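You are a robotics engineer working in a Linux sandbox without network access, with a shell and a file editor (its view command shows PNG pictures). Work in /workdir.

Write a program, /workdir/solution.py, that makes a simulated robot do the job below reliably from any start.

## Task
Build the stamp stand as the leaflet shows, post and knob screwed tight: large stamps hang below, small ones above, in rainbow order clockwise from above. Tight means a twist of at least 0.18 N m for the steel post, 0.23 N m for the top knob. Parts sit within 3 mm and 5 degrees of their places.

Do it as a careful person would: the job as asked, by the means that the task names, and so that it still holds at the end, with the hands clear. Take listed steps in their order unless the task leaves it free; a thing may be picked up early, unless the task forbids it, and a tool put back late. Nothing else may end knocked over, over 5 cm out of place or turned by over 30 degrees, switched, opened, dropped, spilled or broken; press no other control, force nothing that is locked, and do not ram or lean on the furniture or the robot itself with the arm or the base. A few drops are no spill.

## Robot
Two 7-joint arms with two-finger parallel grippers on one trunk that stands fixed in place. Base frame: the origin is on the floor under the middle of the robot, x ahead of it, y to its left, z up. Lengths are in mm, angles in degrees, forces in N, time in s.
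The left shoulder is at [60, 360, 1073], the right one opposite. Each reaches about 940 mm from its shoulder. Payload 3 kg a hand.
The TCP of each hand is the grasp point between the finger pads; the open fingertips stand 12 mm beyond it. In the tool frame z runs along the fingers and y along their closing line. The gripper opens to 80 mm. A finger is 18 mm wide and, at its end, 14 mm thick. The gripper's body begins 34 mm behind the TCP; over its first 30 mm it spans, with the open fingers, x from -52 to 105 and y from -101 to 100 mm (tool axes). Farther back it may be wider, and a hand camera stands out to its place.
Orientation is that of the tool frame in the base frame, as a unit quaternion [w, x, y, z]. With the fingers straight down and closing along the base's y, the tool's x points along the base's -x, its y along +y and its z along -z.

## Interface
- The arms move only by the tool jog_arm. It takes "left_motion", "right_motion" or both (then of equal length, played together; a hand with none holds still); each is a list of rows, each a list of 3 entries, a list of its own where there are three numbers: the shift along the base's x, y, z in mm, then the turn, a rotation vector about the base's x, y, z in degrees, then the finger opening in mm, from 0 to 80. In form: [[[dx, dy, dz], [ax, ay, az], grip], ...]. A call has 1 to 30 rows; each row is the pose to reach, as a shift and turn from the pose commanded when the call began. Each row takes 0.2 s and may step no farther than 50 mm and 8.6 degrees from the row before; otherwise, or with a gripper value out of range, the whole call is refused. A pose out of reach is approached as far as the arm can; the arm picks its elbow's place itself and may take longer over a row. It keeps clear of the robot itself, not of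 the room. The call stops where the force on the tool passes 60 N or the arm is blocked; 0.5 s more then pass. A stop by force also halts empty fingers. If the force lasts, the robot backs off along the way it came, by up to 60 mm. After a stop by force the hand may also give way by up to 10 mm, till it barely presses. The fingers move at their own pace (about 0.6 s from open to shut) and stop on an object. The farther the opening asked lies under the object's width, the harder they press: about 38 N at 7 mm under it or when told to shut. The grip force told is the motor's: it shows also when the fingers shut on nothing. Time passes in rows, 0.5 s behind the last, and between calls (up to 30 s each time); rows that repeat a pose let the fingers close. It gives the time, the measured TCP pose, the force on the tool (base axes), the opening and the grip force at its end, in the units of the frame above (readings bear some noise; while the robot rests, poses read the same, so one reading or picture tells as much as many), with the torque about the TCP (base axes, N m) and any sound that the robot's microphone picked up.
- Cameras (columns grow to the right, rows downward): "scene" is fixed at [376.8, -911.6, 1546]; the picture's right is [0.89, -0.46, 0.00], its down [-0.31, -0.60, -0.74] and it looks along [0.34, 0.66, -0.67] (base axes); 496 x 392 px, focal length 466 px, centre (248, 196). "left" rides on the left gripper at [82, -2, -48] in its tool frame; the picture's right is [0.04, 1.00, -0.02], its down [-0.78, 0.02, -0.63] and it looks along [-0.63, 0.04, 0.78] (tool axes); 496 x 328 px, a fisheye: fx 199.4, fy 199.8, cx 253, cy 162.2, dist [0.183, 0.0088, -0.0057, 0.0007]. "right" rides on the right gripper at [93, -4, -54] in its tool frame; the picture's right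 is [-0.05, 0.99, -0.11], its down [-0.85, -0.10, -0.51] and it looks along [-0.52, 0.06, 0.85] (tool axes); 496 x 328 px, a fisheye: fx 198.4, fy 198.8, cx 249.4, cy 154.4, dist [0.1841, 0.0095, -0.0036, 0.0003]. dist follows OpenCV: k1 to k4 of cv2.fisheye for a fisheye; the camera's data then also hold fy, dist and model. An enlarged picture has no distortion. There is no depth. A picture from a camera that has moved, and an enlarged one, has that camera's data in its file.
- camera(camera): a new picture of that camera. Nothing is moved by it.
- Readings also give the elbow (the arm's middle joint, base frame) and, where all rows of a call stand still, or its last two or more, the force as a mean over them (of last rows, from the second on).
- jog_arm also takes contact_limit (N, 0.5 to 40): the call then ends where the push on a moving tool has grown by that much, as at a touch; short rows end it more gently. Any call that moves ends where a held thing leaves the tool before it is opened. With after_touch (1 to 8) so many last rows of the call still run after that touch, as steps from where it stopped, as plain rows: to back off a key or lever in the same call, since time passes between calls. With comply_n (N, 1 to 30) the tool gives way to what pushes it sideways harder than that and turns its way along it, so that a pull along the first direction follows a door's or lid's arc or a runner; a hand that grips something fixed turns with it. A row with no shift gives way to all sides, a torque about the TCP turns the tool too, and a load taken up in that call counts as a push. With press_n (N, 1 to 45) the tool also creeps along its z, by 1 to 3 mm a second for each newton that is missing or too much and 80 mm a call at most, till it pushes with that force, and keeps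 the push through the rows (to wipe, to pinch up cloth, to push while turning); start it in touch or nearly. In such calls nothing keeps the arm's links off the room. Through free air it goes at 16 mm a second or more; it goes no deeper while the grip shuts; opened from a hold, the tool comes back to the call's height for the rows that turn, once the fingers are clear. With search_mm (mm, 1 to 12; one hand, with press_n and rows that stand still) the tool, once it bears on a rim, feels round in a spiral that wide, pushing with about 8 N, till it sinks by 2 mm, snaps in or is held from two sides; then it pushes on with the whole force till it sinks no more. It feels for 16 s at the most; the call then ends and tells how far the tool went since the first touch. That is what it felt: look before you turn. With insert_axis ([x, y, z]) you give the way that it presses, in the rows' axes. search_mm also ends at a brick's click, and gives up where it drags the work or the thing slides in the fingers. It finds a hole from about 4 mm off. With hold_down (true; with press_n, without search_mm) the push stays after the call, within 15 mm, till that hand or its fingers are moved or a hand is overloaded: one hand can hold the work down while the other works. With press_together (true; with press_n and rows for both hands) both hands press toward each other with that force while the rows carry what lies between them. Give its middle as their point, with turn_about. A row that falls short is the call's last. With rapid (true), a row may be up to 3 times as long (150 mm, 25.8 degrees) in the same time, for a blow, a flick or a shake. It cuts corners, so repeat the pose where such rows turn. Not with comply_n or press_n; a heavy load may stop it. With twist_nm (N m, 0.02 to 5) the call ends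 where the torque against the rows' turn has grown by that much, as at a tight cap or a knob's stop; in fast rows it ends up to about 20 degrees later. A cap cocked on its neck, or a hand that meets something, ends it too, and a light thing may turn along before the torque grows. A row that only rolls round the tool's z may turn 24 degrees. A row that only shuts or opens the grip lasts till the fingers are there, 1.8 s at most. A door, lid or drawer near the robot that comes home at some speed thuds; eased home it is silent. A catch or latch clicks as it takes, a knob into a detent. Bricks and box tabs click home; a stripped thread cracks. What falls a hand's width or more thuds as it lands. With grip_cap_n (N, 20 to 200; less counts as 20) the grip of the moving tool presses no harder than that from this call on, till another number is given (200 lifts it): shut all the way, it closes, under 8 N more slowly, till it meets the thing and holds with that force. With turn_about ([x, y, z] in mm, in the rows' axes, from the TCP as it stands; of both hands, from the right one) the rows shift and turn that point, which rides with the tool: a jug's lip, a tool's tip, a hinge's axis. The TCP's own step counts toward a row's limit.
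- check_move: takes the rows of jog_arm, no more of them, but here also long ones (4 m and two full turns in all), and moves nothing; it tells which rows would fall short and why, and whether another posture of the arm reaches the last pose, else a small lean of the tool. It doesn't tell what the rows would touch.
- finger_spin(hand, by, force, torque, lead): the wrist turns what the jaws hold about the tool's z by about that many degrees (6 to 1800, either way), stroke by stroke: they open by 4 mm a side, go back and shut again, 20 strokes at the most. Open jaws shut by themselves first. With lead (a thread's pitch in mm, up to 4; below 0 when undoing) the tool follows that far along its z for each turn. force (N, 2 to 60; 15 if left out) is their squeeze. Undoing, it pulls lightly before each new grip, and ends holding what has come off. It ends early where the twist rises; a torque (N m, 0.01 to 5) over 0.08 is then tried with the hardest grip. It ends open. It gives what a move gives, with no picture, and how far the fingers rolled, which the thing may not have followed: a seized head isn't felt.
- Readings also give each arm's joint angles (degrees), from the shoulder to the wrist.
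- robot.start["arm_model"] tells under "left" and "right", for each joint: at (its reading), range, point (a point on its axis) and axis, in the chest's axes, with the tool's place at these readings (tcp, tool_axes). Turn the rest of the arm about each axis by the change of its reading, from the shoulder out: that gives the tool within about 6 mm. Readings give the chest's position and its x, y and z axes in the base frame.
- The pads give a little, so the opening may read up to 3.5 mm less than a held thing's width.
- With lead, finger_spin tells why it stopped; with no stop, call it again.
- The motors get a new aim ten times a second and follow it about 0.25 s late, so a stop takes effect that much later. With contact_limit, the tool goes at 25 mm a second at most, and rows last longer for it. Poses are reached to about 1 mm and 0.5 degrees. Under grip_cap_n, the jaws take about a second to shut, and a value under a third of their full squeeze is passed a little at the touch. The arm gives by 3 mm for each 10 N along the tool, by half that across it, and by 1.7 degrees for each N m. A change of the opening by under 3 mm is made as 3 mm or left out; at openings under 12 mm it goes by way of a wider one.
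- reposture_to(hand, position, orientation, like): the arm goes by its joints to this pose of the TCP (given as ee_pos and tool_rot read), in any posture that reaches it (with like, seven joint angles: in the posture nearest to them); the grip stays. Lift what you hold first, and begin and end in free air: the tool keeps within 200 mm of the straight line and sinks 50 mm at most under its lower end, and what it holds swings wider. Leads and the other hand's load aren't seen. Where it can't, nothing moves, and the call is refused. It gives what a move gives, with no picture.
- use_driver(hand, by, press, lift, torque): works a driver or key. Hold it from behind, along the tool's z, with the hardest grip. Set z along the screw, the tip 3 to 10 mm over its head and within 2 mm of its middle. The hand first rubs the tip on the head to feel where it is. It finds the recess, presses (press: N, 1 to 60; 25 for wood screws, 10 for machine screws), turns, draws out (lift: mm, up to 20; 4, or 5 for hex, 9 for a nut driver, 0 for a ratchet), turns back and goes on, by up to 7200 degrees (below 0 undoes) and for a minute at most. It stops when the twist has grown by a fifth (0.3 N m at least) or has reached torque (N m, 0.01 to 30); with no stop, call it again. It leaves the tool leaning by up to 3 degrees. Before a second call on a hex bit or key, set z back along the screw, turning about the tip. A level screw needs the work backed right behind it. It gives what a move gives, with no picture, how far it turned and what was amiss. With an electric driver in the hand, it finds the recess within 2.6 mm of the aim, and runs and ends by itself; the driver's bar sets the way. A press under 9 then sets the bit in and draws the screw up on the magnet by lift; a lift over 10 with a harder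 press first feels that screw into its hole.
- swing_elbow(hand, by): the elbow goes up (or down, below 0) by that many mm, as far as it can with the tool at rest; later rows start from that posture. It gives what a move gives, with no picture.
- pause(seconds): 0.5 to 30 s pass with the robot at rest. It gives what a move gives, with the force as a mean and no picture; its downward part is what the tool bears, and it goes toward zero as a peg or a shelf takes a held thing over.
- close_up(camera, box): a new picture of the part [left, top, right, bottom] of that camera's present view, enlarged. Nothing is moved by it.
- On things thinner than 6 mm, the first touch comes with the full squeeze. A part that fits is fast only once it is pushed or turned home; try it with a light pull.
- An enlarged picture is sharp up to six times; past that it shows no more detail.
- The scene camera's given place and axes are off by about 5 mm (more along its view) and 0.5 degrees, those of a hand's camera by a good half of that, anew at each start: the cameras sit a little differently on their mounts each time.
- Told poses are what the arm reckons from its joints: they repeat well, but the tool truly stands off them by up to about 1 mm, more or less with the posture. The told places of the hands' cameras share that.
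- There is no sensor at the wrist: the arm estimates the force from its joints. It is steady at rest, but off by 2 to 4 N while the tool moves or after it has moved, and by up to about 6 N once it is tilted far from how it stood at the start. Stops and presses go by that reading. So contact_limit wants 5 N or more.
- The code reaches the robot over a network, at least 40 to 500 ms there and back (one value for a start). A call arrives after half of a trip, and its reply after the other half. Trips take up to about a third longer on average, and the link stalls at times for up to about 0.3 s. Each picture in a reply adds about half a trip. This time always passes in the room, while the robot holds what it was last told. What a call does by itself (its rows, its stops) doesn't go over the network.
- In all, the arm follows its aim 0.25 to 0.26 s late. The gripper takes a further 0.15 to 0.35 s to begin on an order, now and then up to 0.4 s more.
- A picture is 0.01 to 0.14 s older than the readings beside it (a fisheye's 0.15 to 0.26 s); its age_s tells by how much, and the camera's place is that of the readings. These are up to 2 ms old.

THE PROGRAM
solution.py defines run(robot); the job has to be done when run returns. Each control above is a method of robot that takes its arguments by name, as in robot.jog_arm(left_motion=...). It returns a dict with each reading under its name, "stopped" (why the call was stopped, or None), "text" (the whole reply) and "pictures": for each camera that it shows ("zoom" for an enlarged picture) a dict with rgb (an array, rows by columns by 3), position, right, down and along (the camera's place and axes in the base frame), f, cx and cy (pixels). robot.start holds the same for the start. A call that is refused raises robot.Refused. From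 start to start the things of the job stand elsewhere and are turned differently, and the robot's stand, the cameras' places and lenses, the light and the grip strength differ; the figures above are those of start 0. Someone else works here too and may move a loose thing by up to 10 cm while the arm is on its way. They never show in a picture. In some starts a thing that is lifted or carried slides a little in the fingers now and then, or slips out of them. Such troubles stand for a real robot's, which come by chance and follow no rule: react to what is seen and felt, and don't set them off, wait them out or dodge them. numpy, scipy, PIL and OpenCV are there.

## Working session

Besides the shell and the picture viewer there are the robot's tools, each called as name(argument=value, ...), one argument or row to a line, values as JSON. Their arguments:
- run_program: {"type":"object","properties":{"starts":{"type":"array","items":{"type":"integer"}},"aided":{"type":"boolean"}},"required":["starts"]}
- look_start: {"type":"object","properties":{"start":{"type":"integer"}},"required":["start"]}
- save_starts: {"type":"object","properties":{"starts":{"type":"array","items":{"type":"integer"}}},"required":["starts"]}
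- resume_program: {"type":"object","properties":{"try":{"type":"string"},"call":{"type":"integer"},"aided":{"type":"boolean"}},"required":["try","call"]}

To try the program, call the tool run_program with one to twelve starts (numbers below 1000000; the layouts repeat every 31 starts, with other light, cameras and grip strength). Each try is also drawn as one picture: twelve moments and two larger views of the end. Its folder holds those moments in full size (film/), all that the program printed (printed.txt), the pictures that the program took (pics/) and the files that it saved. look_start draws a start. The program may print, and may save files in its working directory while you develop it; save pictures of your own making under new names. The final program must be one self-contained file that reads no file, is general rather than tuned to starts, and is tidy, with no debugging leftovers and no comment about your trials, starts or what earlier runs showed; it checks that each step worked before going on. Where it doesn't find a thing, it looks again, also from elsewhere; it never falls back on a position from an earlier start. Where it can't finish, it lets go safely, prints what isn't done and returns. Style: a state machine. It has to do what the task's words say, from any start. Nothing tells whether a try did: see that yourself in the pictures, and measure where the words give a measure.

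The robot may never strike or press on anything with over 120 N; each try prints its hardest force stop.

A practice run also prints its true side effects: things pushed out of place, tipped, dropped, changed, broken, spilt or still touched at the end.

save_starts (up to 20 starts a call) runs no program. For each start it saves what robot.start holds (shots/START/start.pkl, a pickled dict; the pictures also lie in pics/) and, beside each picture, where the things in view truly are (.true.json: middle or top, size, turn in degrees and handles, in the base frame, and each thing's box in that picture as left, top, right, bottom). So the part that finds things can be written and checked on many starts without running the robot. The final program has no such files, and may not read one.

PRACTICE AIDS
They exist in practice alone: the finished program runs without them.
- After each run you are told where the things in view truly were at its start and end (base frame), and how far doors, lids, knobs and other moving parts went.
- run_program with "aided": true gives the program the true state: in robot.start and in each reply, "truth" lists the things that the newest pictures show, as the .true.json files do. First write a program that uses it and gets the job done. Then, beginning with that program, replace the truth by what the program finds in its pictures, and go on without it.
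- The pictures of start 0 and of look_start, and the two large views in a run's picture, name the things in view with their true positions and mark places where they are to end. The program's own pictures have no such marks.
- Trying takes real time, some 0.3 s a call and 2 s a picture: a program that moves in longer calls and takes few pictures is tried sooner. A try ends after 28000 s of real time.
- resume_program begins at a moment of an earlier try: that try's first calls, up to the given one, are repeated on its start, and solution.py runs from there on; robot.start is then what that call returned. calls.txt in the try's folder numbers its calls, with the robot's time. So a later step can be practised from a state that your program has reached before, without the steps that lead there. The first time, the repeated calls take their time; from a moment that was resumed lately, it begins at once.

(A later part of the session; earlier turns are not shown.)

```bash
cd /workdir/dev && W=230 ./lg 043_start53 683 720 a | grep -v "stand .* False" | head -50; grep -h "60 N\|stopped" ../runs/043_start20/log.txt | grep -v "contact_limit\|twist_nm" | cut -c1-300; grep -h " ! " ../runs/043_start20/log.txt | cut -c1-220 | head -20
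```

```text
 684 1188 . r 7 (cl 10) [323.2,-497.4,834.3] F [1.4,-0.5,2.6] Mz 0.12 gap 34.2 0.0 q [-50 7 22 150 -3 58 3] 
 687 1190 . r 5 (cl 10) [310.4,-490.7,814.6] F [0.1,0.5,1] Mz -0.03 gap 34.2 0.1 q [-53 10 24 153 -5 53 4] 
 688 1192 . r 1 [310.3,-490.8,814.5] F [1.2,2,1.2] Mz 0.1 gap 23.0 41.5 q [-53 10 24 153 -5 53 4] 
 689 1193 . r 5 [310.7,-490.9,854.9] F [1.1,0.2,1.9] Mz -0.15 gap 23.0 40.6 q [-53 2 25 153 -1 60 1] 
 689 1193 DELIVER small orange stamp right
 689 1193 HANG small orange stamp right
 691 1198 . r 17 [478.2,-250.3,1006.6] F [0.4,-0.6,-0.3] Mz -0.1 gap 23.0 40.2 q [-32 9 48 118 -4 90 6] 
 693 1199 hold small orange stamp 0.95 tcp shift [ 0.8 -0. -0.6] rot [ 0. -0.7 -0. ] err [-0.3 0.1 1. ] tilt 0 yaw 115.0
 693 1199 stand small disc True 0.81 el 0.95 moved [-0.3 -0.6 0. ] -0.0 err [ 0.3 1.1 -0.3] tilt 0 yaw 84.0 dyaw -0.5
 693 1199 way [array([ 478.8,-251.7,1005.9]),array([ 478.8,-251.7,962.9]),array([ 433.7,-246.5,962.9]),array([ 433.7,-246.5,950.9])]
 694 1202 . r 13 (cl 10) [462.5,-249.9,962.9] F [3.2,0.3,-0.6] Mz -0.21 gap 23.0 40.6 q [-31 11 48 124 -6 84 7] 
 695 1205 ! r 11 (cl 8) [433.7,-246.5,952.2] F [-0.8,0.7,1.6] Mz -0.02 gap 23.0 41.0 q [-31 7 48 130 -2 81 5] stopped in row 11: force; the 
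 696 1206 . r 1 [433.7,-246.5,952.2] F [-0.7,0.5,1.3] Mz -0.04 gap 26.1 0.0 q [-31 7 48 130 -2 81 5] 
 697 1208 . r 1 [433.7,-246.5,952.2] F [-0.8,0.6,1.3] Mz -0.02 gap 34.0 0.1 q [-31 7 48 130 -2 81 5] 
 698 1210 . r 7 [467.6,-238.7,1001.2] F [-0.2,0,0.3] Mz -0.19 gap 34.0 0.0 q [-30 9 48 120 -3 90 6] 
 698 1210 CHECK small orange stamp right
 700 1211 stand small disc True 0.88 el 0.97 moved [-0.1 -0.1 0.2] 0.2 err [ 0.2 1. -0.1] tilt 0 yaw 84.0 dyaw -0.4
 700 1211 placed small orange stamp True 0.79 off [0.2 0.5 0. ] -0.0 TRUE r +0.7 t +0.3 err [-0.3 1. 0.4] tilt 0 yaw 116.0
 700 1211 CHOOSE small orange stamp right
 700 1211 INSPECT small orange stamp right
 702 1216 . r 22 [449.9,-264.8,1050.6] F [-0.4,-0.2,0] Mz -0.14 gap 34.0 0.1 q [ -14 -27 26 147 14 59 -157] 
 706 1219 CHOOSE small orange stamp right
 706 1219 SEARCH small orange stamp right
 708 1224 . r 21 [318.6,-265.3,1065.5] F [-0.4,0.7,1.1] Mz 0.06 gap 34.0 0.1 q [-30 -70 41 160 39 85 -37] 
 710 1226 stand small disc True 0.95 el 0.75 moved [ 0.8 -0.5 -0.4] -0.1 err [ 1. 0.5 -0.5] tilt 0 yaw 84.0 dyaw -0.5
 710 1226 CHOOSE small orange stamp right
 710 1226 INSPECT small orange stamp right
 712 1230 . r 19 [451,-265.1,1050.4] F [1.1,0.6,0.4] Mz 0.03 gap 34.0 0.1 q [ -15 -27 27 146 14 59 -158] 
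 716 1233 CHOOSE small orange stamp right
 716 1233 SEARCH small orange stamp right
 718 1238 . r 21 [319.6,-265.8,1066.2] F [0.7,-2.1,0.2] Mz -0.04 gap 34.0 0.2 q [-31 -70 42 160 39 86 -38] 
 720 1240 stand small disc True 0.97 el 0.76 moved [ 0.2 -0.2 0.1] -0.1 err [ 1.2 0.4 -0.3] tilt 0 yaw 84.0 dyaw -0.6
 720 1240 CHOOSE small orange stamp right
 720 1240 INSPECT small orange stamp right
  96   147     ! r 1 [508.9, -317.5, 848.5] F [-0.1, -1.4, -0.3] Mz -0.11 gap 35.3 0.1 q [ -9   9  14 146  -6  25   7]  stops so far: 1, the hardest at 60 N
  97   148     ! r 1 [508.8, -317.5, 848.4] F [-0.1, -1.4, -0.3] Mz -0.11 gap 43.2 0.1 q [ -9   9  14 146  -6  25   7]  stops so far: 1, the hardest at 60 N
  98   150     ! r 7 [509.6, -317.1, 908.4] F [0.2, -0.8, -0.3] Mz -0.02 gap 43.2 0.0 q [ -9   0  15 146   0  34   3]  stops so far: 1, the hardest at 60 N
 102   155     ! r 10 [719.8, -47.6, 903.9] F [-2.0, -0.4, -0.2] Mz -0.1 gap 39.2 0.1 q [ 12  44  18  80 -15  58   8]  stops so far: 1, the hardest at 60 N
 109   163     ! r 1 [715.8, -50.8, 844.3] F [0.5, -0.7, -0.2] Mz -0.14 gap 25.9 45.5 q [ 12  48  17  82 -16  53   8]  stops so far: 1, the hardest at 60 N
 110   165     ! r 5 [715.9, -51.1, 884.0] F [-0.1, -1.5, -4.3] Mz -0.17 gap 25.9 45.1 q [ 12  45  18  82 -15  56   8]  stops so far: 1, the hardest at 60 N
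 112   169     ! r 14 [508.8, -317.8, 967.6] F [0.7, -1.4, -2.8] Mz -0.01 gap 25.9 45.1 q [ -7  -8  12 144   3  43  -5]  stops so far: 1, the hardest at 60 N
 118   178     ! r 1 [509.4, -316.6, 941.8] F [1.3, -1.3, -0.5] Mz -0.07 gap 39.2 0.0 q [-10  -5  16 146   3  39  88]  stops so far: 1, the hardest at 60 N
 119   181     ! r 14 [508.9, -316.5, 941.6] F [-1.5, -2.3, -1.3] Mz -0.19 gap 39.2 0.0 q [   4   -5    1  146    0   39 -181]  stops so far: 1, the hardest at 60 N
 120   182     ! r 1 [509.4, -317.9, 940.1] F [-0.7, -1.9, -1.1] Mz -0.09 gap 39.2 0.1 q [   4   -4    1  145    0   39 -180]  stops so far: 1, the hardest at 60 N
 121   184     ! r 1 [509.4, -317.5, 940.1] F [-0.9, 0.2, -0.9] Mz -0.08 gap 26.3 45.4 q [   4   -4    1  145    0   39 -180]  stops so far: 1, the hardest at 60 N
 123   192     ! r 1 [508.8, -316.7, 938.9] F [1.6, -2.1, -0.1] Mz 0.03 gap 39.2 0.0 q [ -4  -4  10 146   2  39  89]  stops so far: 1, the hardest at 60 N
 124   195     ! r 14 [509.2, -317.3, 938.8] F [0.3, -0.3, -1.6] Mz -0.01 gap 39.2 0.0 q [   7   -4   -2  146    0   39 -180]  stops so far: 1, the hardest at 60 N
 125   196     ! r 1 [509.4, -317.2, 939.7] F [-0.2, -0.3, -1.6] Mz 0.04 gap 39.2 0.2 q [   7   -4   -2  145    0   39 -179]  stops so far: 1, the hardest at 60 N
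 126   198     ! r 1 [509.3, -317.2, 939.5] F [-0.5, 0.3, -1.5] Mz 0.02 gap 26.3 44.6 q [   7   -4   -2  146    0   39 -179]  stops so far: 1, the hardest at 60 N
 128   205     ! r 1 [509.3, -317.5, 938.7] F [-1.8, -1.3, -0.8] Mz -0.03 gap 39.2 0.0 q [ -2  -4   7 146   1  39  89]  stops so far: 1, the hardest at 60 N
 129   208     ! r 14 [509.4, -317.4, 938.4] F [1.3, -1.1, -0.4] Mz 0.01 gap 39.2 0.2 q [  10   -4   -4  146    0   39 -180]  stops so far: 1, the hardest at 60 N
 130   209     ! r 1 [509.4, -317.3, 938.4] F [1.1, -0.9, -0.6] Mz 0.0 gap 39.2 0.1 q [  10   -4   -4  146    0   39 -179]  stops so far: 1, the hardest at 60 N
 131   211     ! r 1 [509.3, -317.2, 938.4] F [1.1, -0.2, -0.6] Mz 0.02 gap 26.3 44.9 q [  10   -4   -4  146    0   39 -179]  stops so far: 1, the hardest at 60 N
 133   218     ! r 1 [509.3, -317.8, 937.1] F [-0.5, 0.6, -1.4] Mz -0.1 gap 39.2 0.1 q [  0  -4   5 146   0  38  90]  stops so far: 1, the hardest at 60 N
 134   221     ! r 14 [509.6, -317.3, 937.4] F [0.3, -1.4, 1.2] Mz -0.12 gap 39.2 0.1 q [  11   -4   -6  146    0   38 -180]  stops so far: 1, the hardest at 60 N
 135   222     ! r 1 [509.6, -317.1, 937.6] F [0.4, -1.9, 1.4] Mz -0.06 gap 39.2 0.0 q [  11   -4   -6  146   -1   38 -179]  stops so far: 1, the hardest at 60 N
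 136   223     ! r 1 [508.9, -317.4, 937.9] F [0.3, -0.7, 1.3] Mz -0.09 gap 26.3 45.4 q [  11   -4   -6  146   -1   38 -179]  stops so far: 1, the hardest at 60 N
 138   231     ! r 1 [508.9, -317.4, 936.9] F [-0.9, -2.7, -0.4] Mz -0.09 gap 39.2 0.1 q [  1  -4   4 146   0  38  90]  stops so far: 1, the hardest at 60 N
 139   234     ! r 14 [509.4, -317.9, 936.5] F [-0.6, -0.3, -0.7] Mz -0.07 gap 39.2 0.1 q [  12   -4   -6  146   -2   38 -178]  stops so far: 1, the hardest at 60 N
 140   235     ! r 1 [509.4, -317.9, 936.6] F [-0.7, 0.2, -1.5] Mz -0.17 gap 39.2 0.0 q [  12   -4   -6  146   -1   38 -179]  stops so far: 1, the hardest at 60 N
 141   236     ! r 1 [509.1, -317.4, 936.5] F [-0.4, 1.1, -1.2] Mz -0.18 gap 26.3 44.8 q [  12   -4   -6  146   -1   38 -179]  stops so far: 1, the hardest at 60 N
 143   244     ! r 1 [509.4, -318.0, 935.5] F [-1.6, -1.8, 0.0] Mz -0.08 gap 39.2 0.0 q [  2  -4   3 146   0  38  90]  stops so far: 1, the hardest at 60 N
 144   248     ! r 14 [509.5, -317.6, 935.1] F [0.5, -0.8, -0.9] Mz -0.23 gap 39.2 0.0 q [  12   -4   -6  146   -2   38 -179]  stops so far: 1, the hardest at 60 N
 145   249     ! r 1 [509.3, -317.6, 937.2] F [0.5, -0.5, -0.4] Mz -0.24 gap 39.2 0.1 q [  12   -4   -7  146    0   38 -180]  stops so far: 1, the hardest at 60 N
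 146   250     ! r 1 [509.3, -317.3, 936.5] F [0.2, -0.5, -0.7] Mz -0.19 gap 25.9 45.2 q [  12   -4   -7  146    0   38 -180]  stops so far: 1, the hardest at 60 N
 148   255     ! r 1 [510.0, -317.8, 936.1] F [1.3, -1.2, -0.3] Mz -0.24 gap 39.2 0.0 q [   9   -4   -4  146    0   38 -101]  stops so far: 1, the hardest at 60 N
 149   256     ! r 5 [509.3, -318.2, 936.3] F [-0.6, -1.7, 0.4] Mz -0.17 gap 39.2 0.0 q [  12   -4   -7  146    0   38 -180]  stops so far: 1, the hardest at 60 N
 150   257     ! r 1 [509.4, -317.2, 935.7] F [-0.8, -1.2, 0.8] Mz -0.07 gap 39.2 0.0 q [  12   -4   -7  146   -1   38 -179]  stops so far: 1, the hardest at 60 N
 151   259     ! r 1 [509.4, -317.1, 935.7] F [-0.8, -0.3, 0.6] Mz -0.04 gap 26.3 45.2 q [  12   -4   -7  146   -1   38 -179]  stops so far: 1, the hardest at 60 N
 153   267     ! r 30 [510.6, -317.2, 935.5] F [-6.7, -5.5, 26.9] Mz 0.69 gap 26.3 44.7 q [  12   -4   -6  146   -2   37 -171]  stops so far: 1, the hardest at 60 N
 154   273     ! r 30 [511.6, -317.8, 935.4] F [-3.4, -4.9, 25.6] Mz 0.81 gap 25.9 44.9 q [  12   -4   -6  146   -2   38 -163]  stops so far: 1, the hardest at 60 N
 155   280     ! r 30 [512.9, -318.8, 935.6] F [0.5, -9.2, 25.2] Mz 0.71 gap 26.3 45.3 q [  11   -3   -6  145   -2   38 -153]  stops so far: 1, the hardest at 60 N
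 156   287     ! r 30 [513.5, -319.6, 935.6] F [0.7, -12.7, 26.0] Mz 0.64 gap 26.3 45.5 q [  11   -3   -6  146   -1   37 -145]  stops so far: 1, the hardest at 60 N
 157   293     ! r 30 [512.5, -320.1, 934.7] F [-1.2, -13.5, 21.4] Mz 0.66 gap 26.3 45.6 q [  11   -4   -6  146   -1   37 -136]  stops so far: 1, the hardest at 60 N
 158   300     ! r 30 [511.6, -320.2, 933.9] F [-1.1, -10.1, 20.4] Mz 0.51 gap 26.3 44.8 q [  10   -3   -5  146   -1   37 -127]  stops so far: 1, the hardest at 60 N
 159   307     ! r 30 [511.3, -320.3, 933.0] F [-2.0, -13.9, 21.8] Mz 0.65 gap 26.3 44.3 q [  10   -3   -5  146   -2   37 -118]  stops so far: 1, the hardest at 60 N
 160   313     ! r 30 [510.4, -320.1, 932.2] F [-5.2, -12.1, 21.2] Mz 0.49 gap 26.3 45.3 q [  10   -3   -5  146   -1   37 -109]  stops so far: 1, the hardest at 60 N
 161   315     ! r 3 [510.1, -320.1, 932.2] F [6.9, -8.7, -1.4] Mz 0.42 gap 26.3 44.8 q [  10   -4   -5  146   -1   37 -108]  stops so far: 1, the hardest at 60 N
 162   316     ! r 1 [510.1, -320.2, 932.2] F [1.3, -1.3, 0.0] Mz 0.03 gap 29.2 0.2 q [  10   -3   -5  146   -1   37 -108]  stops so far: 1, the hardest at 60 N
 163   318     ! r 1 [510.1, -320.2, 932.2] F [1.3, -1.3, -0.1] Mz 0.03 gap 37.1 0.1 q [  10   -3   -5  146   -1   37 -108]  stops so far: 1, the hardest at 60 N
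 164   320     ! r 7 [509.1, -316.9, 995.3] F [0.6, -0.5, 0.6] Mz -0.1 gap 37.1 0.0 q [  10  -11   -4  143   -1   47 -106]  stops so far: 1, the hardest at 60 N
 165   321     ! r 1 [510.1, -320.5, 992.2] F [0.5, -0.4, 1.6] Mz -0.08 gap 37.1 0.1 q [  10  -10   -5  143   -1   47 -108]  stops so far: 1, the hardest at 60 N
 167   323     ! r 6 [527.0, -384.1, 951.2] F [0.5, -0.9, 0.6] Mz -0.08 gap 37.1 0.3 q [   6   -3   -9  142   -1   42 -108]  stops so far: 1, the hardest at 60 N
 171   329     ! r 10 [503.5, -505.4, 870.9] F [-0.7, -0.8, -1.2] Mz -0.08 gap 37.1 0.0 q [ -3   7 -14 146  38  24 -95]  stops so far: 1, the hardest at 60 N
 178   338     ! r 1 [514.9, -495.6, 812.9] F [-1.3, -0.7, -1.2] Mz -0.04 gap 24.1 44.6 q [  -6   18   -8  142   51   20 -105]  stops so far: 1, the hardest at 60 N
 179   339     ! r 5 [514.5, -495.7, 853.1] F [0.1, -1.1, -1.7] Mz -0.06 gap 24.1 45.2 q [ -4  11 -12 144  42  23 -97]  stops so far: 1, the hardest at 60 N
 181   346     ! r 26 [519.7, -196.6, 906.2] F [-1.6, -0.9, -0.7] Mz -0.08 gap 24.1 45.1 q [-45  13  66 139 -44  39 107]  stops so far: 1, the hardest at 60 N
 186   355     ! r 1 [516.7, -252.1, 851.6] F [-1.8, 0.2, 0.1] Mz -0.06 gap 27.0 0.1 q [-44  19  55 142 -57  33 112]  stops so far: 1, the hardest at 60 N
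 187   356     ! r 1 [516.7, -252.1, 851.6] F [-1.7, 0.2, 0.2] Mz -0.06 gap 35.3 0.0 q [-44  19  55 142 -57  33 112]  stops so far: 1, the hardest at 60 N
 188   358     ! r 6 [508.1, -241.9, 909.4] F [-0.2, -2.1, -0.2] Mz -0.07 gap 35.3 0.1 q [-59   2  75 146 -29  32  93]  stops so far: 1, the hardest at 60 N
 192   364     ! r 18 [529.2, -242.8, 909.2] F [-0.8, -0.1, 0.6] Mz -0.09 gap 35.3 0.1 q [-47  23  64 128 -29  60  -1]  stops so far: 1, the hardest at 60 N
 199   373     ! r 1 [516.3, -252.4, 851.2] F [0.9, 0.1, -0.2] Mz 0.0 gap 24.1 45.0 q [-42  28  56 131 -37  54   4]  stops so far: 1, the hardest at 60 N
 201   376     ! r 1 [514.7, -251.3, 850.7] F [0.7, -0.8, -1.5] Mz -0.19 gap 27.0 0.1 q [-42  27  56 132 -36  54   4]  stops so far: 1, the hardest at 60 N
 202   377     ! r 1 [514.7, -251.4, 850.7] F [0.8, -0.9, -1.5] Mz -0.19 gap 35.3 0.0 q [-42  27  56 132 -36  54   4]  stops so far: 1, the hardest at 60 N
 203   379     ! r 7 [527.0, -240.6, 910.6] F [-0.7, -1.8, -3.4] Mz -0.04 gap 35.3 0.1 q [-47  22  64 129 -29  60   0]  stops so far: 1, the hardest at 60 N
 207   387     ! r 18 [564.5, -569.3, 870.5] F [-0.7, -1.0, -0.6] Mz -0.1 gap 35.3 0.1 q [-66  33  46 115 -26  60  18]  stops so far: 1, the hardest at 60 N
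 214   396     ! r 1 [550.6, -564.5, 812.3] F [0.2, -2.2, -0.5] Mz 0.04 gap 24.1 45.3 q [-64  38  42 117 -31  54  21]  stops so far: 1, the hardest at 60 N
 215   397     ! r 5 [550.5, -564.4, 852.2] F [-0.1, -0.4, -0.2] Mz -0.08 gap 24.1 44.9 q [-66  33  45 118 -27  57  18]  stops so far: 1, the hardest at 60 N
 217   401     ! r 14 [618.4, -267.0, 905.6] F [-1.0, -0.5, -1.2] Mz -0.04 gap 24.1 44.9 q [-41  34  53 112 -22  62  45]  stops so far: 1, the hardest at 60 N
 222   410     ! r 1 [568.9, -288.8, 851.7] F [1.1, -0.8, -0.1] Mz -0.07 gap 27.0 0.0 q [-46  34  53 123 -24  52  45]  stops so far: 1, the hardest at 60 N
 223   412     ! r 1 [568.9, -288.8, 851.7] F [1.1, -0.8, -0.1] Mz -0.08 gap 35.3 0.1 q [-46  34  53 123 -24  52  45]  stops so far: 1, the hardest at 60 N
 224   414     ! r 7 [583.6, -295.7, 909.6] F [0.1, -0.7, 0.2] Mz -0.09 gap 35.3 0.0 q [-49  28  57 120 -18  59  41]  stops so far: 1, the hardest at 60 N
 228   421     ! r 17 [793.8, -628.1, 861.2] F [-1.6, -0.4, 0.5] Mz -0.05 gap 35.3 0.0 q [-67  72  58  84 -35  30 -47]  stops so far: 1, the hardest at 60 N
 235   429     ! r 1 [823.9, -609.3, 814.7] F [-0.6, -2.4, -1.4] Mz 0.02 gap 24.1 45.5 q [-59  77  55  75 -35  30 -47]  stops so far: 1, the hardest at 60 N
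 236   431     ! r 5 [824.0, -609.1, 854.5] F [-0.3, 0.9, -2.2] Mz -0.22 gap 24.1 44.5 q [-61  74  58  77 -36  32 -45]  stops so far: 1, the hardest at 60 N
 238   435     ! r 15 [606.5, -387.1, 907.3] F [0.0, 0.3, -0.6] Mz 0.08 gap 24.1 45.0 q [-88  65  77 127 -37  43 -68]  stops so far: 1, the hardest at 60 N
 243   444     ! r 1 [562.7, -357.3, 853.0] F [-0.2, -1.2, -1.2] Mz -0.02 gap 27.0 0.2 q [-88  66  71 136 -43  34 -66]  stops so far: 1, the hardest at 60 N
 244   445     ! r 1 [562.7, -357.3, 853.0] F [-0.3, -1.3, -1.3] Mz -0.01 gap 34.9 0.1 q [-88  66  71 136 -43  34 -66]  stops so far: 1, the hardest at 60 N
 245   448     ! r 7 [554.6, -393.9, 898.9] F [-0.8, -1.4, 0.3] Mz -0.04 gap 34.9 0.1 q [-97  65  78 136 -38  42 -70]  stops so far: 1, the hardest at 60 N
 249   455     ! r 22 [452.0, -502.5, 872.8] F [-2.0, -0.8, -0.7] Mz 0.01 gap 38.2 0.1 q [-105   -6   88  157    2   17   38]  stops so far: 1, the hardest at 60 N
< truncated 113 characters >8   10   12]  stops so far: 1, the hardest at 60 N
 257   466     ! r 5 [456.1, -509.8, 851.5] F [-2.0, -0.2, -1.9] Mz -0.08 gap 24.1 44.8 q [-126  -14  114  155   28   16   19]  stops so far: 1, the hardest at 60 N
 259   470     ! r 15 [412.0, -247.0, 905.0] F [-0.8, -1.4, 0.9] Mz -0.1 gap 24.1 45.0 q [-37 -27  66 163  47  29 -17]  stops so far: 1, the hardest at 60 N
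 264   479     ! r 1 [456.1, -277.3, 850.4] F [-1.9, -2.1, 1.3] Mz -0.03 gap 27.0 0.1 q [-90 -11 110 158  33  14 -15]  stops so far: 1, the hardest at 60 N
 265   480     ! r 1 [456.1, -277.3, 850.4] F [-2.0, -2.1, 1.4] Mz -0.03 gap 35.3 0.0 q [-90 -11 110 158  33  14 -15]  stops so far: 1, the hardest at 60 N
 266   482     ! r 7 [449.5, -277.3, 909.8] F [0.3, -1.0, -2.7] Mz -0.17 gap 35.3 0.0 q [-47 -21  66 158  38  28 -17]  stops so far: 1, the hardest at 60 N
 270   489     ! r 15 [593.6, -562.7, 870.3] F [-1.8, 0.3, -1.4] Mz -0.13 gap 35.3 0.1 q [-66  26  42 129 -51  24  50]  stops so far: 1, the hardest at 60 N
 277   497     ! r 1 [607.1, -570.7, 812.8] F [-0.7, -0.4, -1.7] Mz 0.03 gap 24.5 44.7 q [-59  35  34 123 -61  22  57]  stops so far: 1, the hardest at 60 N
 278   499     ! r 5 [606.7, -570.4, 853.2] F [0.4, -0.3, -2.6] Mz -0.19 gap 24.5 44.7 q [-63  30  39 126 -54  24  52]  stops so far: 1, the hardest at 60 N
 280   504     ! r 20 [399.8, -366.9, 905.5] F [0.6, 0.5, 2.0] Mz -0.11 gap 24.5 45.1 q [-128   42  105  167  -49   34  -39]  stops so far: 1, the hardest at 60 N
 285   513     ! r 1 [448.8, -343.7, 851.6] F [-0.7, -0.6, -0.5] Mz 0.08 gap 27.4 0.0 q [-94  27  79 158 -47  19 -35]  stops so far: 1, the hardest at 60 N
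 286   514     ! r 1 [448.8, -343.7, 851.6] F [-0.7, -0.7, -0.5] Mz 0.09 gap 35.3 0.0 q [-94  27  79 158 -47  19 -35]  stops so far: 1, the hardest at 60 N
 287   517     ! r 7 [442.2, -355.9, 910.0] F [0.9, -1.6, -0.4] Mz -0.28 gap 35.3 0.1 q [-116   36  102  160  -44   33  -37]  stops so far: 1, the hardest at 60 N
 291   523     ! r 12 [509.4, -316.5, 994.8] F [-0.5, -0.7, -0.6] Mz -0.01 gap 39.2 0.1 q [-100   34  108  140  -38   59  -62]  stops so far: 1, the hardest at 60 N
 298   532     ! r 1 [508.7, -317.7, 934.6] F [-0.1, -1.2, -1.2] Mz -0.13 gap 26.3 44.5 q [-92  29  96 143 -40  48 -61]  stops so far: 1, the hardest at 60 N
 299   532     ! r 1 [508.6, -317.7, 934.6] F [2.9, 0.3, -9.9] Mz -0.13 gap 26.3 45.5 q [-92  29  96 143 -40  48 -61]  stops so far: 1, the hardest at 60 N
 300   533     ! r 1 [508.6, -317.7, 934.6] F [5.5, 1.7, -18.5] Mz -0.14 gap 26.3 45.1 q [-92  29  96 143 -40  48 -61]  stops so far: 1, the hardest at 60 N
 301   534     ! r 1 [508.2, -318.2, 934.7] F [5.7, 1.7, -26.4] Mz -0.13 gap 26.3 44.7 q [-93  29  96 144 -41  48 -61]  stops so far: 1, the hardest at 60 N
 302   535     ! r 1 [507.1, -318.7, 935.1] F [3.7, 0.9, -34.6] Mz -0.18 gap 26.3 45.2 q [-93  29  96 144 -41  48 -61]  stops so far: 1, the hardest at 60 N
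 303   541     ! r 26 [508.0, -318.9, 935.8] F [-2.0, -4.1, -34.1] Mz -0.02 gap 26.3 45.0 q [-120    7  124  146   -9   39   97]  stops so far: 1, the hardest at 60 N
 304   543     ! r 7 [508.4, -320.2, 935.6] F [-11.8, -10.2, 0.2] Mz 0.06 gap 26.3 45.2 q [-119    7  124  146   -8   39   96]  stops so far: 1, the hardest at 60 N
 305   545     ! r 1 [509.4, -319.9, 937.7] F [-7.9, -1.6, 1.2] Mz 0.06 gap 30.2 4.2 q [-119    7  124  146   -9   38   96]  stops so far: 1, the hardest at 60 N
 306   547     ! r 1 [509.7, -319.9, 938.1] F [-0.6, -0.5, -0.3] Mz -0.08 gap 37.1 0.1 q [-119    8  124  146   -9   38   96]  stops so far: 1, the hardest at 60 N
 307   548     ! r 6 [507.8, -318.6, 992.3] F [-0.2, -1.7, 0.2] Mz -0.23 gap 37.1 0.0 q [-122   17  127  142  -17   50  102]  stops so far: 1, the hardest at 60 N
 309   551     ! r 8 [468.0, -263.6, 949.9] F [-0.2, -1.5, -1.3] Mz -0.01 gap 37.1 0.1 q [-116   17  127  150  -21   42   84]  stops so far: 1, the hardest at 60 N
 313   558     ! r 17 [672.1, -500.3, 870.4] F [-1.3, -0.6, 0.4] Mz -0.18 gap 37.1 0.1 q [-60  37  46 117 -52  30  35]  stops so far: 1, the hardest at 60 N
 320   566     ! r 1 [688.2, -506.0, 812.7] F [-1.1, -1.5, 0.0] Mz -0.06 gap 24.5 45.0 q [-53  45  38 112 -58  26  38]  stops so far: 1, the hardest at 60 N
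 321   568     ! r 5 [688.3, -505.2, 853.2] F [-0.8, -1.8, 0.1] Mz -0.12 gap 24.5 44.9 q [-57  41  44 113 -54  30  35]  stops so far: 1, the hardest at 60 N
 323   572     ! r 17 [515.1, -202.7, 905.3] F [-0.8, -0.5, -1.9] Mz 0.06 gap 24.5 44.8 q [-84 -15 108 142  -2  31  84]  stops so far: 1, the hardest at 60 N
 328   581     ! r 1 [512.2, -256.2, 851.1] F [-0.5, -1.6, -0.3] Mz -0.03 gap 27.4 0.0 q [-102  -20  122  147    9   20   71]  stops so far: 1, the hardest at 60 N
 329   582     ! r 1 [512.2, -256.2, 851.1] F [-0.4, -1.9, -0.2] Mz -0.09 gap 35.3 0.0 q [-102  -20  122  147    9   20   72]  stops so far: 1, the hardest at 60 N
 330   584     ! r 6 [505.4, -243.6, 909.4] F [0.7, -1.2, -1.1] Mz -0.22 gap 35.3 0.1 q [-74 -10  93 147  -7  30  83]  stops so far: 1, the hardest at 60 N
 334   593     ! r 30 [561.2, -355.6, 1010.6] F [-0.6, -1.0, -0.9] Mz -0.2 gap 35.3 0.2 q [ -20   -4   21  133    2   51 -135]  stops so far: 1, the hardest at 60 N
 335   595     ! r 5 [564.5, -361.3, 950.3] F [2.2, 1.3, 0.4] Mz -0.05 gap 35.3 0.1 q [ -20    3   20  135   -1   42 -145]  stops so far: 1, the hardest at 60 N
 339   600     ! r 15 [450.4, -361.5, 950.1] F [-0.5, -2.2, -0.9] Mz -0.05 gap 35.3 0.0 q [-27 -18  28 156  13  41 -45]  stops so far: 1, the hardest at 60 N
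 343   606     ! r 15 [490.1, -253.0, 951.3] F [0.4, -1.3, -0.2] Mz 0.05 gap 35.3 0.1 q [-45 -14  60 146  18  42  76]  stops so far: 1, the hardest at 60 N
 347   611     ! r 15 [507.6, -321.5, 1004.4] F [-1.8, -0.4, 0.6] Mz -0.14 gap 35.3 0.1 q [-32 -15  37 142  11  50  -8]  stops so far: 1, the hardest at 60 N
 351   618     ! r 18 [647.3, -715.2, 821.5] F [-0.4, -0.3, 2.0] Mz 0.04 gap 45.4 0.0 q [-45  44  16  94 -15  44   9]  stops so far: 1, the hardest at 60 N
 358   626     ! r 1 [646.8, -716.2, 761.2] F [0.4, -1.3, -0.9] Mz 0.01 gap 29.9 45.4 q [-43  51  14  91 -16  41   9]  stops so far: 1, the hardest at 60 N
 359   628     ! r 5 [647.0, -716.0, 801.0] F [1.5, -1.2, -5.8] Mz -0.03 gap 29.9 44.8 q [-44  46  14  93 -15  44   9]  stops so far: 1, the hardest at 60 N
 363   634     ! r 18 [507.5, -321.4, 1001.2] F [-0.3, -3.4, -3.7] Mz -0.1 gap 29.9 44.7 q [-32 -14  37 142  12  50  20]  stops so far: 1, the hardest at 60 N
 368   642     ! r 1 [507.2, -320.5, 953.5] F [-1.2, -1.5, 0.9] Mz -0.11 gap 34.9 0.1 q [-33  -8  38 145   7  42  23]  stops so far: 1, the hardest at 60 N
 369   643     ! r 1 [507.1, -320.5, 953.4] F [-1.2, -1.5, 0.9] Mz -0.1 gap 42.8 0.0 q [-33  -8  38 145   7  42  23]  stops so far: 1, the hardest at 60 N
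 370   645     ! r 7 [508.0, -320.5, 1013.7] F [-3.0, -1.1, -0.9] Mz -0.18 gap 42.8 0.1 q [-31 -15  36 141  11  52  20]  stops so far: 1, the hardest at 60 N
 374   651     ! r 14 [693.4, -398.9, 824.6] F [0.3, -0.9, 0.8] Mz -0.16 gap 46.8 0.1 q [-26  46  28  92 -25  64   4]  stops so far: 1, the hardest at 60 N
 381   660     ! r 1 [678.2, -401.0, 767.0] F [-0.1, -1.2, 1.6] Mz -0.03 gap 32.4 44.8 q [-26  49  26  95 -27  58   5]  stops so far: 1, the hardest at 60 N
 382   661     ! r 5 [678.0, -401.2, 807.3] F [0.0, -2.1, 0.4] Mz -0.23 gap 32.4 44.9 q [-26  45  27  96 -25  61   4]  stops so far: 1, the hardest at 60 N
 384   665     ! r 13 [507.6, -321.1, 1006.6] F [-0.1, -1.4, 0.6] Mz -0.15 gap 32.4 44.3 q [-33  -5  38 131   2  68  -7]  stops so far: 1, the hardest at 60 N
 389   671     ! r 1 [507.1, -320.2, 984.1] F [1.0, -1.6, 1.9] Mz -0.14 gap 36.4 0.1 q [-32  -4  38 133   1  63  -6]  stops so far: 1, the hardest at 60 N
 390   672     ! r 1 [507.1, -320.2, 984.1] F [1.0, -1.6, 1.9] Mz -0.14 gap 44.6 0.0 q [-32  -4  38 133   1  63  -6]  stops so far: 1, the hardest at 60 N
 391   674     ! r 6 [522.2, -318.7, 1042.5] F [0.1, -1.2, -2.4] Mz -0.09 gap 44.6 0.1 q [-32  -6  36 126   2  72  -7]  stops so far: 1, the hardest at 60 N
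 393   680     ! r 24 [507.5, -321.0, 1043.6] F [-0.5, -1.3, 1.3] Mz -0.22 gap 47.5 0.1 q [ -13  -16   18  140    6   55 -185]  stops so far: 1, the hardest at 60 N
 401   691     ! r 26 [438.3, -327.6, 1063.0] F [0.2, -1.3, 0.7] Mz -0.07 gap 47.5 0.0 q [-42 -40  43 148  29  67 -24]  stops so far: 1, the hardest at 60 N
 405   698     ! r 24 [508.6, -319.4, 1043.7] F [-1.6, -0.5, 1.1] Mz -0.03 gap 47.5 0.1 q [ -15  -16   19  139    6   56 -185]  stops so far: 1, the hardest at 60 N
 413   710     ! r 26 [438.4, -326.7, 1063.3] F [0.6, -2.0, -0.3] Mz -0.06 gap 47.5 0.0 q [-42 -40  43 148  29  67 -24]  stops so far: 1, the hardest at 60 N
 417   717     ! r 24 [508.1, -319.9, 1043.4] F [-2.4, 0.1, -0.1] Mz -0.14 gap 47.5 0.0 q [ -14  -16   18  139    6   56 -184]  stops so far: 1, the hardest at 60 N
 425   729     ! r 26 [438.2, -327.4, 1063.7] F [0.4, -0.6, 0.9] Mz -0.16 gap 47.5 0.0 q [-43 -41  44 147  29  67 -24]  stops so far: 1, the hardest at 60 N
 429   736     ! r 24 [508.6, -320.1, 1043.8] F [-1.6, -3.8, -1.4] Mz -0.16 gap 47.5 0.1 q [ -14  -16   19  139    6   56 -185]  stops so far: 1, the hardest at 60 N
 437   748     ! r 26 [437.8, -325.4, 1062.7] F [-0.4, -0.8, -0.5] Mz -0.17 gap 47.5 0.0 q [-43 -41  44 148  30  67 -25]  stops so far: 1, the hardest at 60 N
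 441   755     ! r 24 [508.1, -320.4, 1043.7] F [-1.9, 0.4, 0.3] Mz -0.09 gap 47.5 0.1 q [ -15  -16   19  139    6   56 -184]  stops so far: 1, the hardest at 60 N
 449   767     ! r 26 [438.6, -326.2, 1063.3] F [0.1, -1.3, -1.9] Mz -0.2 gap 47.5 0.0 q [-44 -41  44 147  30  68 -25]  stops so far: 1, the hardest at 60 N
 453   774     ! r 24 [508.2, -320.4, 1043.1] F [-0.4, -1.9, 0.5] Mz -0.09 gap 47.5 0.0 q [ -16  -16   20  139    7   56 -185]  stops so far: 1, the hardest at 60 N
 461   786     ! r 26 [438.2, -327.0, 1063.3] F [-1.2, -2.2, 0.0] Mz -0.08 gap 47.5 0.1 q [-44 -42  44 147  30  68 -25]  stops so far: 1, the hardest at 60 N
 465   793     ! r 24 [508.6, -319.4, 1043.7] F [0.8, -1.7, -0.2] Mz -0.28 gap 47.5 0.0 q [ -17  -16   21  139    7   56 -186]  stops so far: 1, the hardest at 60 N
 473   805     ! r 26 [438.8, -325.9, 1063.9] F [0.1, -3.6, 0.2] Mz 0.11 gap 47.5 0.1 q [-45 -41  45 147  30  68 -25]  stops so far: 1, the hardest at 60 N
 477   812     ! r 24 [507.7, -320.8, 1043.5] F [-1.0, 0.4, 1.9] Mz -0.28 gap 47.5 0.0 q [ -17  -16   21  139    7   56 -186]  stops so far: 1, the hardest at 60 N
 485   824     ! r 26 [438.8, -325.5, 1062.9] F [-0.5, -0.3, -2.4] Mz -0.06 gap 47.5 0.1 q [-44 -41  45 147  30  68 -25]  stops so far: 1, the hardest at 60 N
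 489   831     ! r 24 [508.3, -320.5, 1043.8] F [-1.3, -1.3, 0.7] Mz -0.17 gap 47.5 0.1 q [ -18  -16   22  139    7   56 -186]  stops so far: 1, the hardest at 60 N
 497   842     ! r 26 [438.2, -326.6, 1063.1] F [0.1, -0.3, 0.5] Mz -0.17 gap 47.5 0.0 q [-45 -42  45 147  31  68 -26]  stops so far: 1, the hardest at 60 N
 501   850     ! r 24 [508.2, -320.8, 1043.7] F [-0.6, -0.4, -0.4] Mz -0.14 gap 47.5 0.0 q [ -18  -16   23  139    7   56 -186]  stops so far: 1, the hardest at 60 N
 509   861     ! r 26 [438.6, -325.6, 1063.1] F [-0.1, -1.2, -1.9] Mz -0.01 gap 47.5 0.1 q [-45 -42  46 147  31  68 -26]  stops so far: 1, the hardest at 60 N
 513   868     ! r 24 [507.8, -320.1, 1043.7] F [-1.8, -0.8, 0.1] Mz 0.0 gap 47.5 0.0 q [ -18  -16   22  139    7   56 -185]  stops so far: 1, the hardest at 60 N
 521   881     ! r 29 [399.8, -760.5, 1114.6] F [0.1, 0.1, -1.1] Mz -0.19 gap 47.5 0.1 q [-62  -6  12 119   1  67 -51]  stops so far: 1, the hardest at 60 N
  95   145     ! r 17 ('contact_limit', 6.0) [509.1, -317.4, 848.7] F [-0.4, -1.8, -5.1] Mz -0.07 gap 31.0 45.0 q [ -9   9  14 146  -6  25   7] stopped in row 17 (right hand): the force on the tool passed its limit at 60
  96   147     ! r 1 [508.9, -317.5, 848.5] F [-0.1, -1.4, -0.3] Mz -0.11 gap 35.3 0.1 q [ -9   9  14 146  -6  25   7]  stops so far: 1, the hardest at 60 N
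  97   148     ! r 1 [508.8, -317.5, 848.4] F [-0.1, -1.4, -0.3] Mz -0.11 gap 43.2 0.1 q [ -9   9  14 146  -6  25   7]  stops so far: 1, the hardest at 60 N
  98   150     ! r 7 [509.6, -317.1, 908.4] F [0.2, -0.8, -0.3] Mz -0.02 gap 43.2 0.0 q [ -9   0  15 146   0  34   3]  stops so far: 1, the hardest at 60 N
 102   155     ! r 10 [719.8, -47.6, 903.9] F [-2.0, -0.4, -0.2] Mz -0.1 gap 39.2 0.1 q [ 12  44  18  80 -15  58   8]  stops so far: 1, the hardest at 60 N
 105   159     ! r 8 ('contact_limit', 10.0) [716.0, -50.8, 866.3] F [-0.9, -1.5, -1.5] Mz 0.12 gap 39.2 0.1 q [ 12  46  18  82 -16  54   8]  stops so far: 1, the hardest at 60 N
 108   162     ! r 5 ('contact_limit', 10.0) [715.2, -51.3, 843.8] F [0.6, -1.1, -0.9] Mz -0.09 gap 39.2 0.0 q [ 12  48  17  82 -16  52   9]  stops so far: 1, the hardest at 60 N
 109   163     ! r 1 [715.8, -50.8, 844.3] F [0.5, -0.7, -0.2] Mz -0.14 gap 25.9 45.5 q [ 12  48  17  82 -16  53   8]  stops so far: 1, the hardest at 60 N
 110   165     ! r 5 [715.9, -51.1, 884.0] F [-0.1, -1.5, -4.3] Mz -0.17 gap 25.9 45.1 q [ 12  45  18  82 -15  56   8]  stops so far: 1, the hardest at 60 N
 112   169     ! r 14 [508.8, -317.8, 967.6] F [0.7, -1.4, -2.8] Mz -0.01 gap 25.9 45.1 q [ -7  -8  12 144   3  43  -5]  stops so far: 1, the hardest at 60 N
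 115   172     ! r 3 ('contact_limit', 6.0) [509.9, -317.0, 955.4] F [0.7, -1.8, -1.3] Mz -0.06 gap 25.9 45.1 q [ -7  -6  13 145   2  41  -4]  stops so far: 1, the hardest at 60 N
 116   174     ! r 10 ('contact_limit', 6.0) [509.4, -317.4, 941.8] F [0.6, -1.3, -3.1] Mz -0.02 gap 25.9 44.9 q [ -7  -5  13 146   2  39  -4] stopped in row 8 (right hand): the force on the tool changed by as much as wa
 117   177     ! r 11 ('twist_nm', 0.4) [508.8, -317.9, 941.5] F [-0.6, -4.3, -2.7] Mz 0.02 gap 25.9 44.6 q [-10  -5  16 146   2  39  88]  stops so far: 1, the hardest at 60 N
 118   178     ! r 1 [509.4, -316.6, 941.8] F [1.3, -1.3, -0.5] Mz -0.07 gap 39.2 0.0 q [-10  -5  16 146   3  39  88]  stops so far: 1, the hardest at 60 N
 119   181     ! r 14 [508.9, -316.5, 941.6] F [-1.5, -2.3, -1.3] Mz -0.19 gap 39.2 0.0 q [   4   -5    1  146    0   39 -181]  stops so far: 1, the hardest at 60 N
 120   182     ! r 1 [509.4, -317.9, 940.1] F [-0.7, -1.9, -1.1] Mz -0.09 gap 39.2 0.1 q [   4   -4    1  145    0   39 -180]  stops so far: 1, the hardest at 60 N
 121   184     ! r 1 [509.4, -317.5, 940.1] F [-0.9, 0.2, -0.9] Mz -0.08 gap 26.3 45.4 q [   4   -4    1  145    0   39 -180]  stops so far: 1, the hardest at 60 N
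 122   190     ! r 26 ('twist_nm', 0.4) [508.8, -316.7, 938.9] F [0.3, 3.1, 0.2] Mz 0.02 gap 26.3 44.7 q [ -4  -4  10 146   2  39  88]  stops so far: 1, the hardest at 60 N
 123   192     ! r 1 [508.8, -316.7, 938.9] F [1.6, -2.1, -0.1] Mz 0.03 gap 39.2 0.0 q [ -4  -4  10 146   2  39  89]  stops so far: 1, the hardest at 60 N
 124   195     ! r 14 [509.2, -317.3, 938.8] F [0.3, -0.3, -1.6] Mz -0.01 gap 39.2 0.0 q [   7   -4   -2  146    0   39 -180]  stops so far: 1, the hardest at 60 N
```

```bash
cd /workdir/dev && grep -h "passed its limit" ../runs/0[34]*/log.txt | cut -c1-330 | head -5; W=170 ./lg 043_start26 255 480 | grep -E "placed|ADJUST|MOVE_STAND|INSPECT|stand.*True|TROUBLE|LOST" | awk '/placed|ADJUST|MOVE|INSPECT|TROU|LOST/{if(p)print p; p=""; print; next}{p=$0}' | sed 's/large //; s/stamp //; s/tilt 0 yaw.*dyaw/dyaw/; s/tilt.*//' | head -75
```

```text
 263   514     ! r 19 [701.4, 9.0, 891.5] F [-5.6, -0.4, 4.8] Mz 0.05 gap 21.2 56.8 q [ 17  39  15  96 -46  28  66] stopped in row 19 (right hand): the force on the tool passed its limit at 67 N (the readin stops so far: 1, the hardest at 67 N
 273   530     ! r 11 [624.1, 29.0, 946.3] F [-8.5, -2.2, -0.5] Mz -0.2 gap 21.2 56.9 q [ 44  26  -7 108 -32  34  74] stopped in row 10 (right hand): the force on the tool passed its limit at 86 N (the readin stops so far: 2, the hardest at 86 N
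 283   544     ! r 10 [601.0, 6.1, 938.5] F [-3.3, 0.3, 4.0] Mz -0.01 gap 21.2 56.9 q [ 41  20  -7 120 -22  19  46] stopped in row 9 (right hand): the force on the tool passed its limit at 141 N (the readin stops so far: 3, the hardest at 141 N
 293   557     ! r 10 [599.9, 1.0, 937.9] F [-2.4, -2.1, 3.4] Mz 0.03 gap 21.2 56.8 q [ 40  20  -7 120 -22  19  46] stopped in row 9 (right hand): the force on the tool passed its limit at 198 N (the readin stops so far: 4, the hardest at 198 N
 303   570     ! r 10 [599.6, 1.8, 937.9] F [-3.3, -0.6, 4.7] Mz -0.16 gap 21.2 57.2 q [ 40  20  -6 120 -23  19  47] stopped in row 9 (right hand): the force on the tool passed its limit at 214 N (the readin stops so far: 5, the hardest at 214 N
 260 473 stand disc True 0.95 el 0.61 moved [-2.1 0.4 -0.6] -1.4 err [-1.9 0.7 -1.8] dyaw -0.7
 260 473 LOST small purple 0.19 False [ 432.1 -444.5 747.6] [0. 0. 1.] err [ 3.1 0.5 -0.5] 
 262 475 stand disc True 0.97 el 0.60 moved [-0. -0. 0.1] -0.0 err [-1.9 0.7 -1.8] dyaw -0.7
 262 475 placed blue True 0.90 off [-1.1 -1.6 0. ] 0.0 TRUE r -0.7 t -1.2 err [-0.9 0. -1.7] 
 266 481 stand disc True 0.94 el 0.53 moved [ 5.4 -4. -0. ] 0.1 err [ 3.4 -3.3 -1.8] dyaw -0.7
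 266 481 LOST small green 0.26 False [ 393. -233.6 747.6] [0. 0. 1.] err [-1. 4.4 -0.5] 
 266 481 LOST small blue 0.11 False [ 393.1 -287.6 747.6] [0. 0. 1.] err [-1.9 5.4 -0.5] 
 266 481 LOST small purple 0.27 True [ 424.4 -436.6 747.6] [0. 0. 1.] err [-4.6 8.4 -0.5] 
 274 490 stand foot True 0.99 el 0.70 moved [0. 0. 0.] 0.0 err [ 3.4 -3.3 -0.7] 
 274 490 ADJUST blue right
 289 511 stand disc True 0.98 el 0.92 moved [ 0.4 -0.1 0.1] 0.1 err [-1.9 0.9 -1.1] dyaw -0.7
 289 511 placed blue True 0.81 off [0.4 0.9 0. ] 0.0 TRUE r +0.6 t +1.3 err [-0.8 0.4 -1. ] 
 310 545 stand disc True 0.95 el 0.52 moved [-0.5 0.4 0.1] 0.3 err [-0.2 0.8 -1. ] dyaw -1.0
 310 545 placed orange True 0.85 off [-0.9 0.4 0. ] -0.0 TRUE r -1.0 t -0.2 err [-0.8 0.9 -0.9] 
 331 579 stand disc True 0.98 el 0.96 moved [-0.5 -0.1 0.1] 0.2 err [ 0. 1.2 -1.7] dyaw -0.5
 331 579 placed red True 0.80 off [0.4 1.7 0. ] 0.0 TRUE r +0.2 t +1.9 err [-0.3 0.5 -1.7] 
 331 579 MOVE_STAND purple right
 374 650 stand disc True 0.93 el 0.52 moved [ 1.6 -0.4 0.1] 0.6 err [ 0. -1.3 -1.6] dyaw -0.6
 374 650 placed purple True 0.84 off [ 0. -1.3 0. ] -0.0 TRUE r +0.4 t -1.1 err [ 0.2 -0.4 -1.5] 
 374 650 INSPECT purple left
 380 661 placed orange True 0.86 off [1.5 1.2 0. ] -0.0 TRUE r -1.3 t -0.4 err [-0.1 1.6 -1.5] 
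 380 661 placed yellow True 0.80 off [-1.5 2.1 0. ] -0.0 TRUE r -0.6 t -0.9 err [-1.4 0.7 -1.5] 
 380 661 placed green True 0.86 off [-4. 1.1 0. ] 0.0 TRUE r -1.2 t +0.7 err [-2. 0.4 -1.5] 
 380 661 placed blue True 0.65 off [-2.2 -2.3 0. ] 0.0 TRUE r +0.4 t +1.1 err [-3.2 2.2 -1.5] 
 384 667 placed purple True 0.97 off [-0.1 -3.3 0. ] -0.0 TRUE r +0.4 t -1.1 err [-0.2 1.5 -1.5] 
 384 667 placed red True 0.91 off [ 0.6 -0.5 0. ] 0.0 TRUE r +0.2 t +0.7 err [ 1. 0.3 -1.5] 
 388 672 stand disc True 0.93 el 0.73 moved [-1.6 0.8 0.7] -0.7 err [-1.6 -0.6 -0.9] dyaw -1.2
 388 672 ADJUST yellow right
 403 694 stand disc True 0.97 el 0.96 moved [ 0.4 0.1 -0.2] 0.2 err [-0.9 1. -0.3] dyaw -1.3
 403 694 placed yellow True 0.91 off [ 0.9 -0.9 0. ] -0.0 TRUE r +1.4 t -1.4 err [-1.1 -0.2 -0.2] 
 403 694 ADJUST green right
 418 716 stand disc True 0.86 el 0.44 moved [ 0.2 -1.1 0.6] -0.4 err [ 0.3 0.9 -0.4] dyaw -1.9
 418 716 placed green True 0.96 off [1.9 0.2 0. ] 0.0 TRUE r +2.3 t +0.0 err [-1.5 -0.2 -0.4] 
 418 716 ADJUST blue right
 433 737 stand disc True 0.98 el 0.44 moved [-1. 0.7 0.2] -1.1 err [ 0.7 -0.3 -0.3] dyaw -1.6
 433 737 placed blue True 0.84 off [0.8 1.4 0. ] 0.0 TRUE r +0.6 t +1.3 err [-1.1 -0. -0.2] 
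 433 737 ADJUST orange right
 448 757 stand disc True 0.98 el 0.93 moved [ 0.1 0.2 -0. ] 0.1 err [-1.5 0.2 -0.4] dyaw -1.2
 448 757 placed orange True 0.97 off [0.3 1. 0. ] -0.0 TRUE r -0.1 t +0.1 err [-0.9 0.4 -0.4] 
 448 757 ADJUST purple right
 463 778 stand foot True 0.99 el 0.73 moved [0. 0. 0.] 0.0 err [-0.3 -2.1 0.1] 
 463 778 placed purple True 0.81 off [ 0.8 -1.3 0. ] -0.0 TRUE r +0.4 t +1.2 err [-1.4 0.8 -0.9] 
 463 778 ADJUST green right
 478 799 stand disc True 0.97 el 0.96 moved [ 0.1 -0. -0.1] 0.2 err [ 0.2 0.7 -1.5] dyaw -1.1
 478 799 placed green True 0.68 off [0.3 0.1 0. ] 0.0 TRUE r +0.9 t -0.5 err [-0.7 0.7 -1.4] 
```

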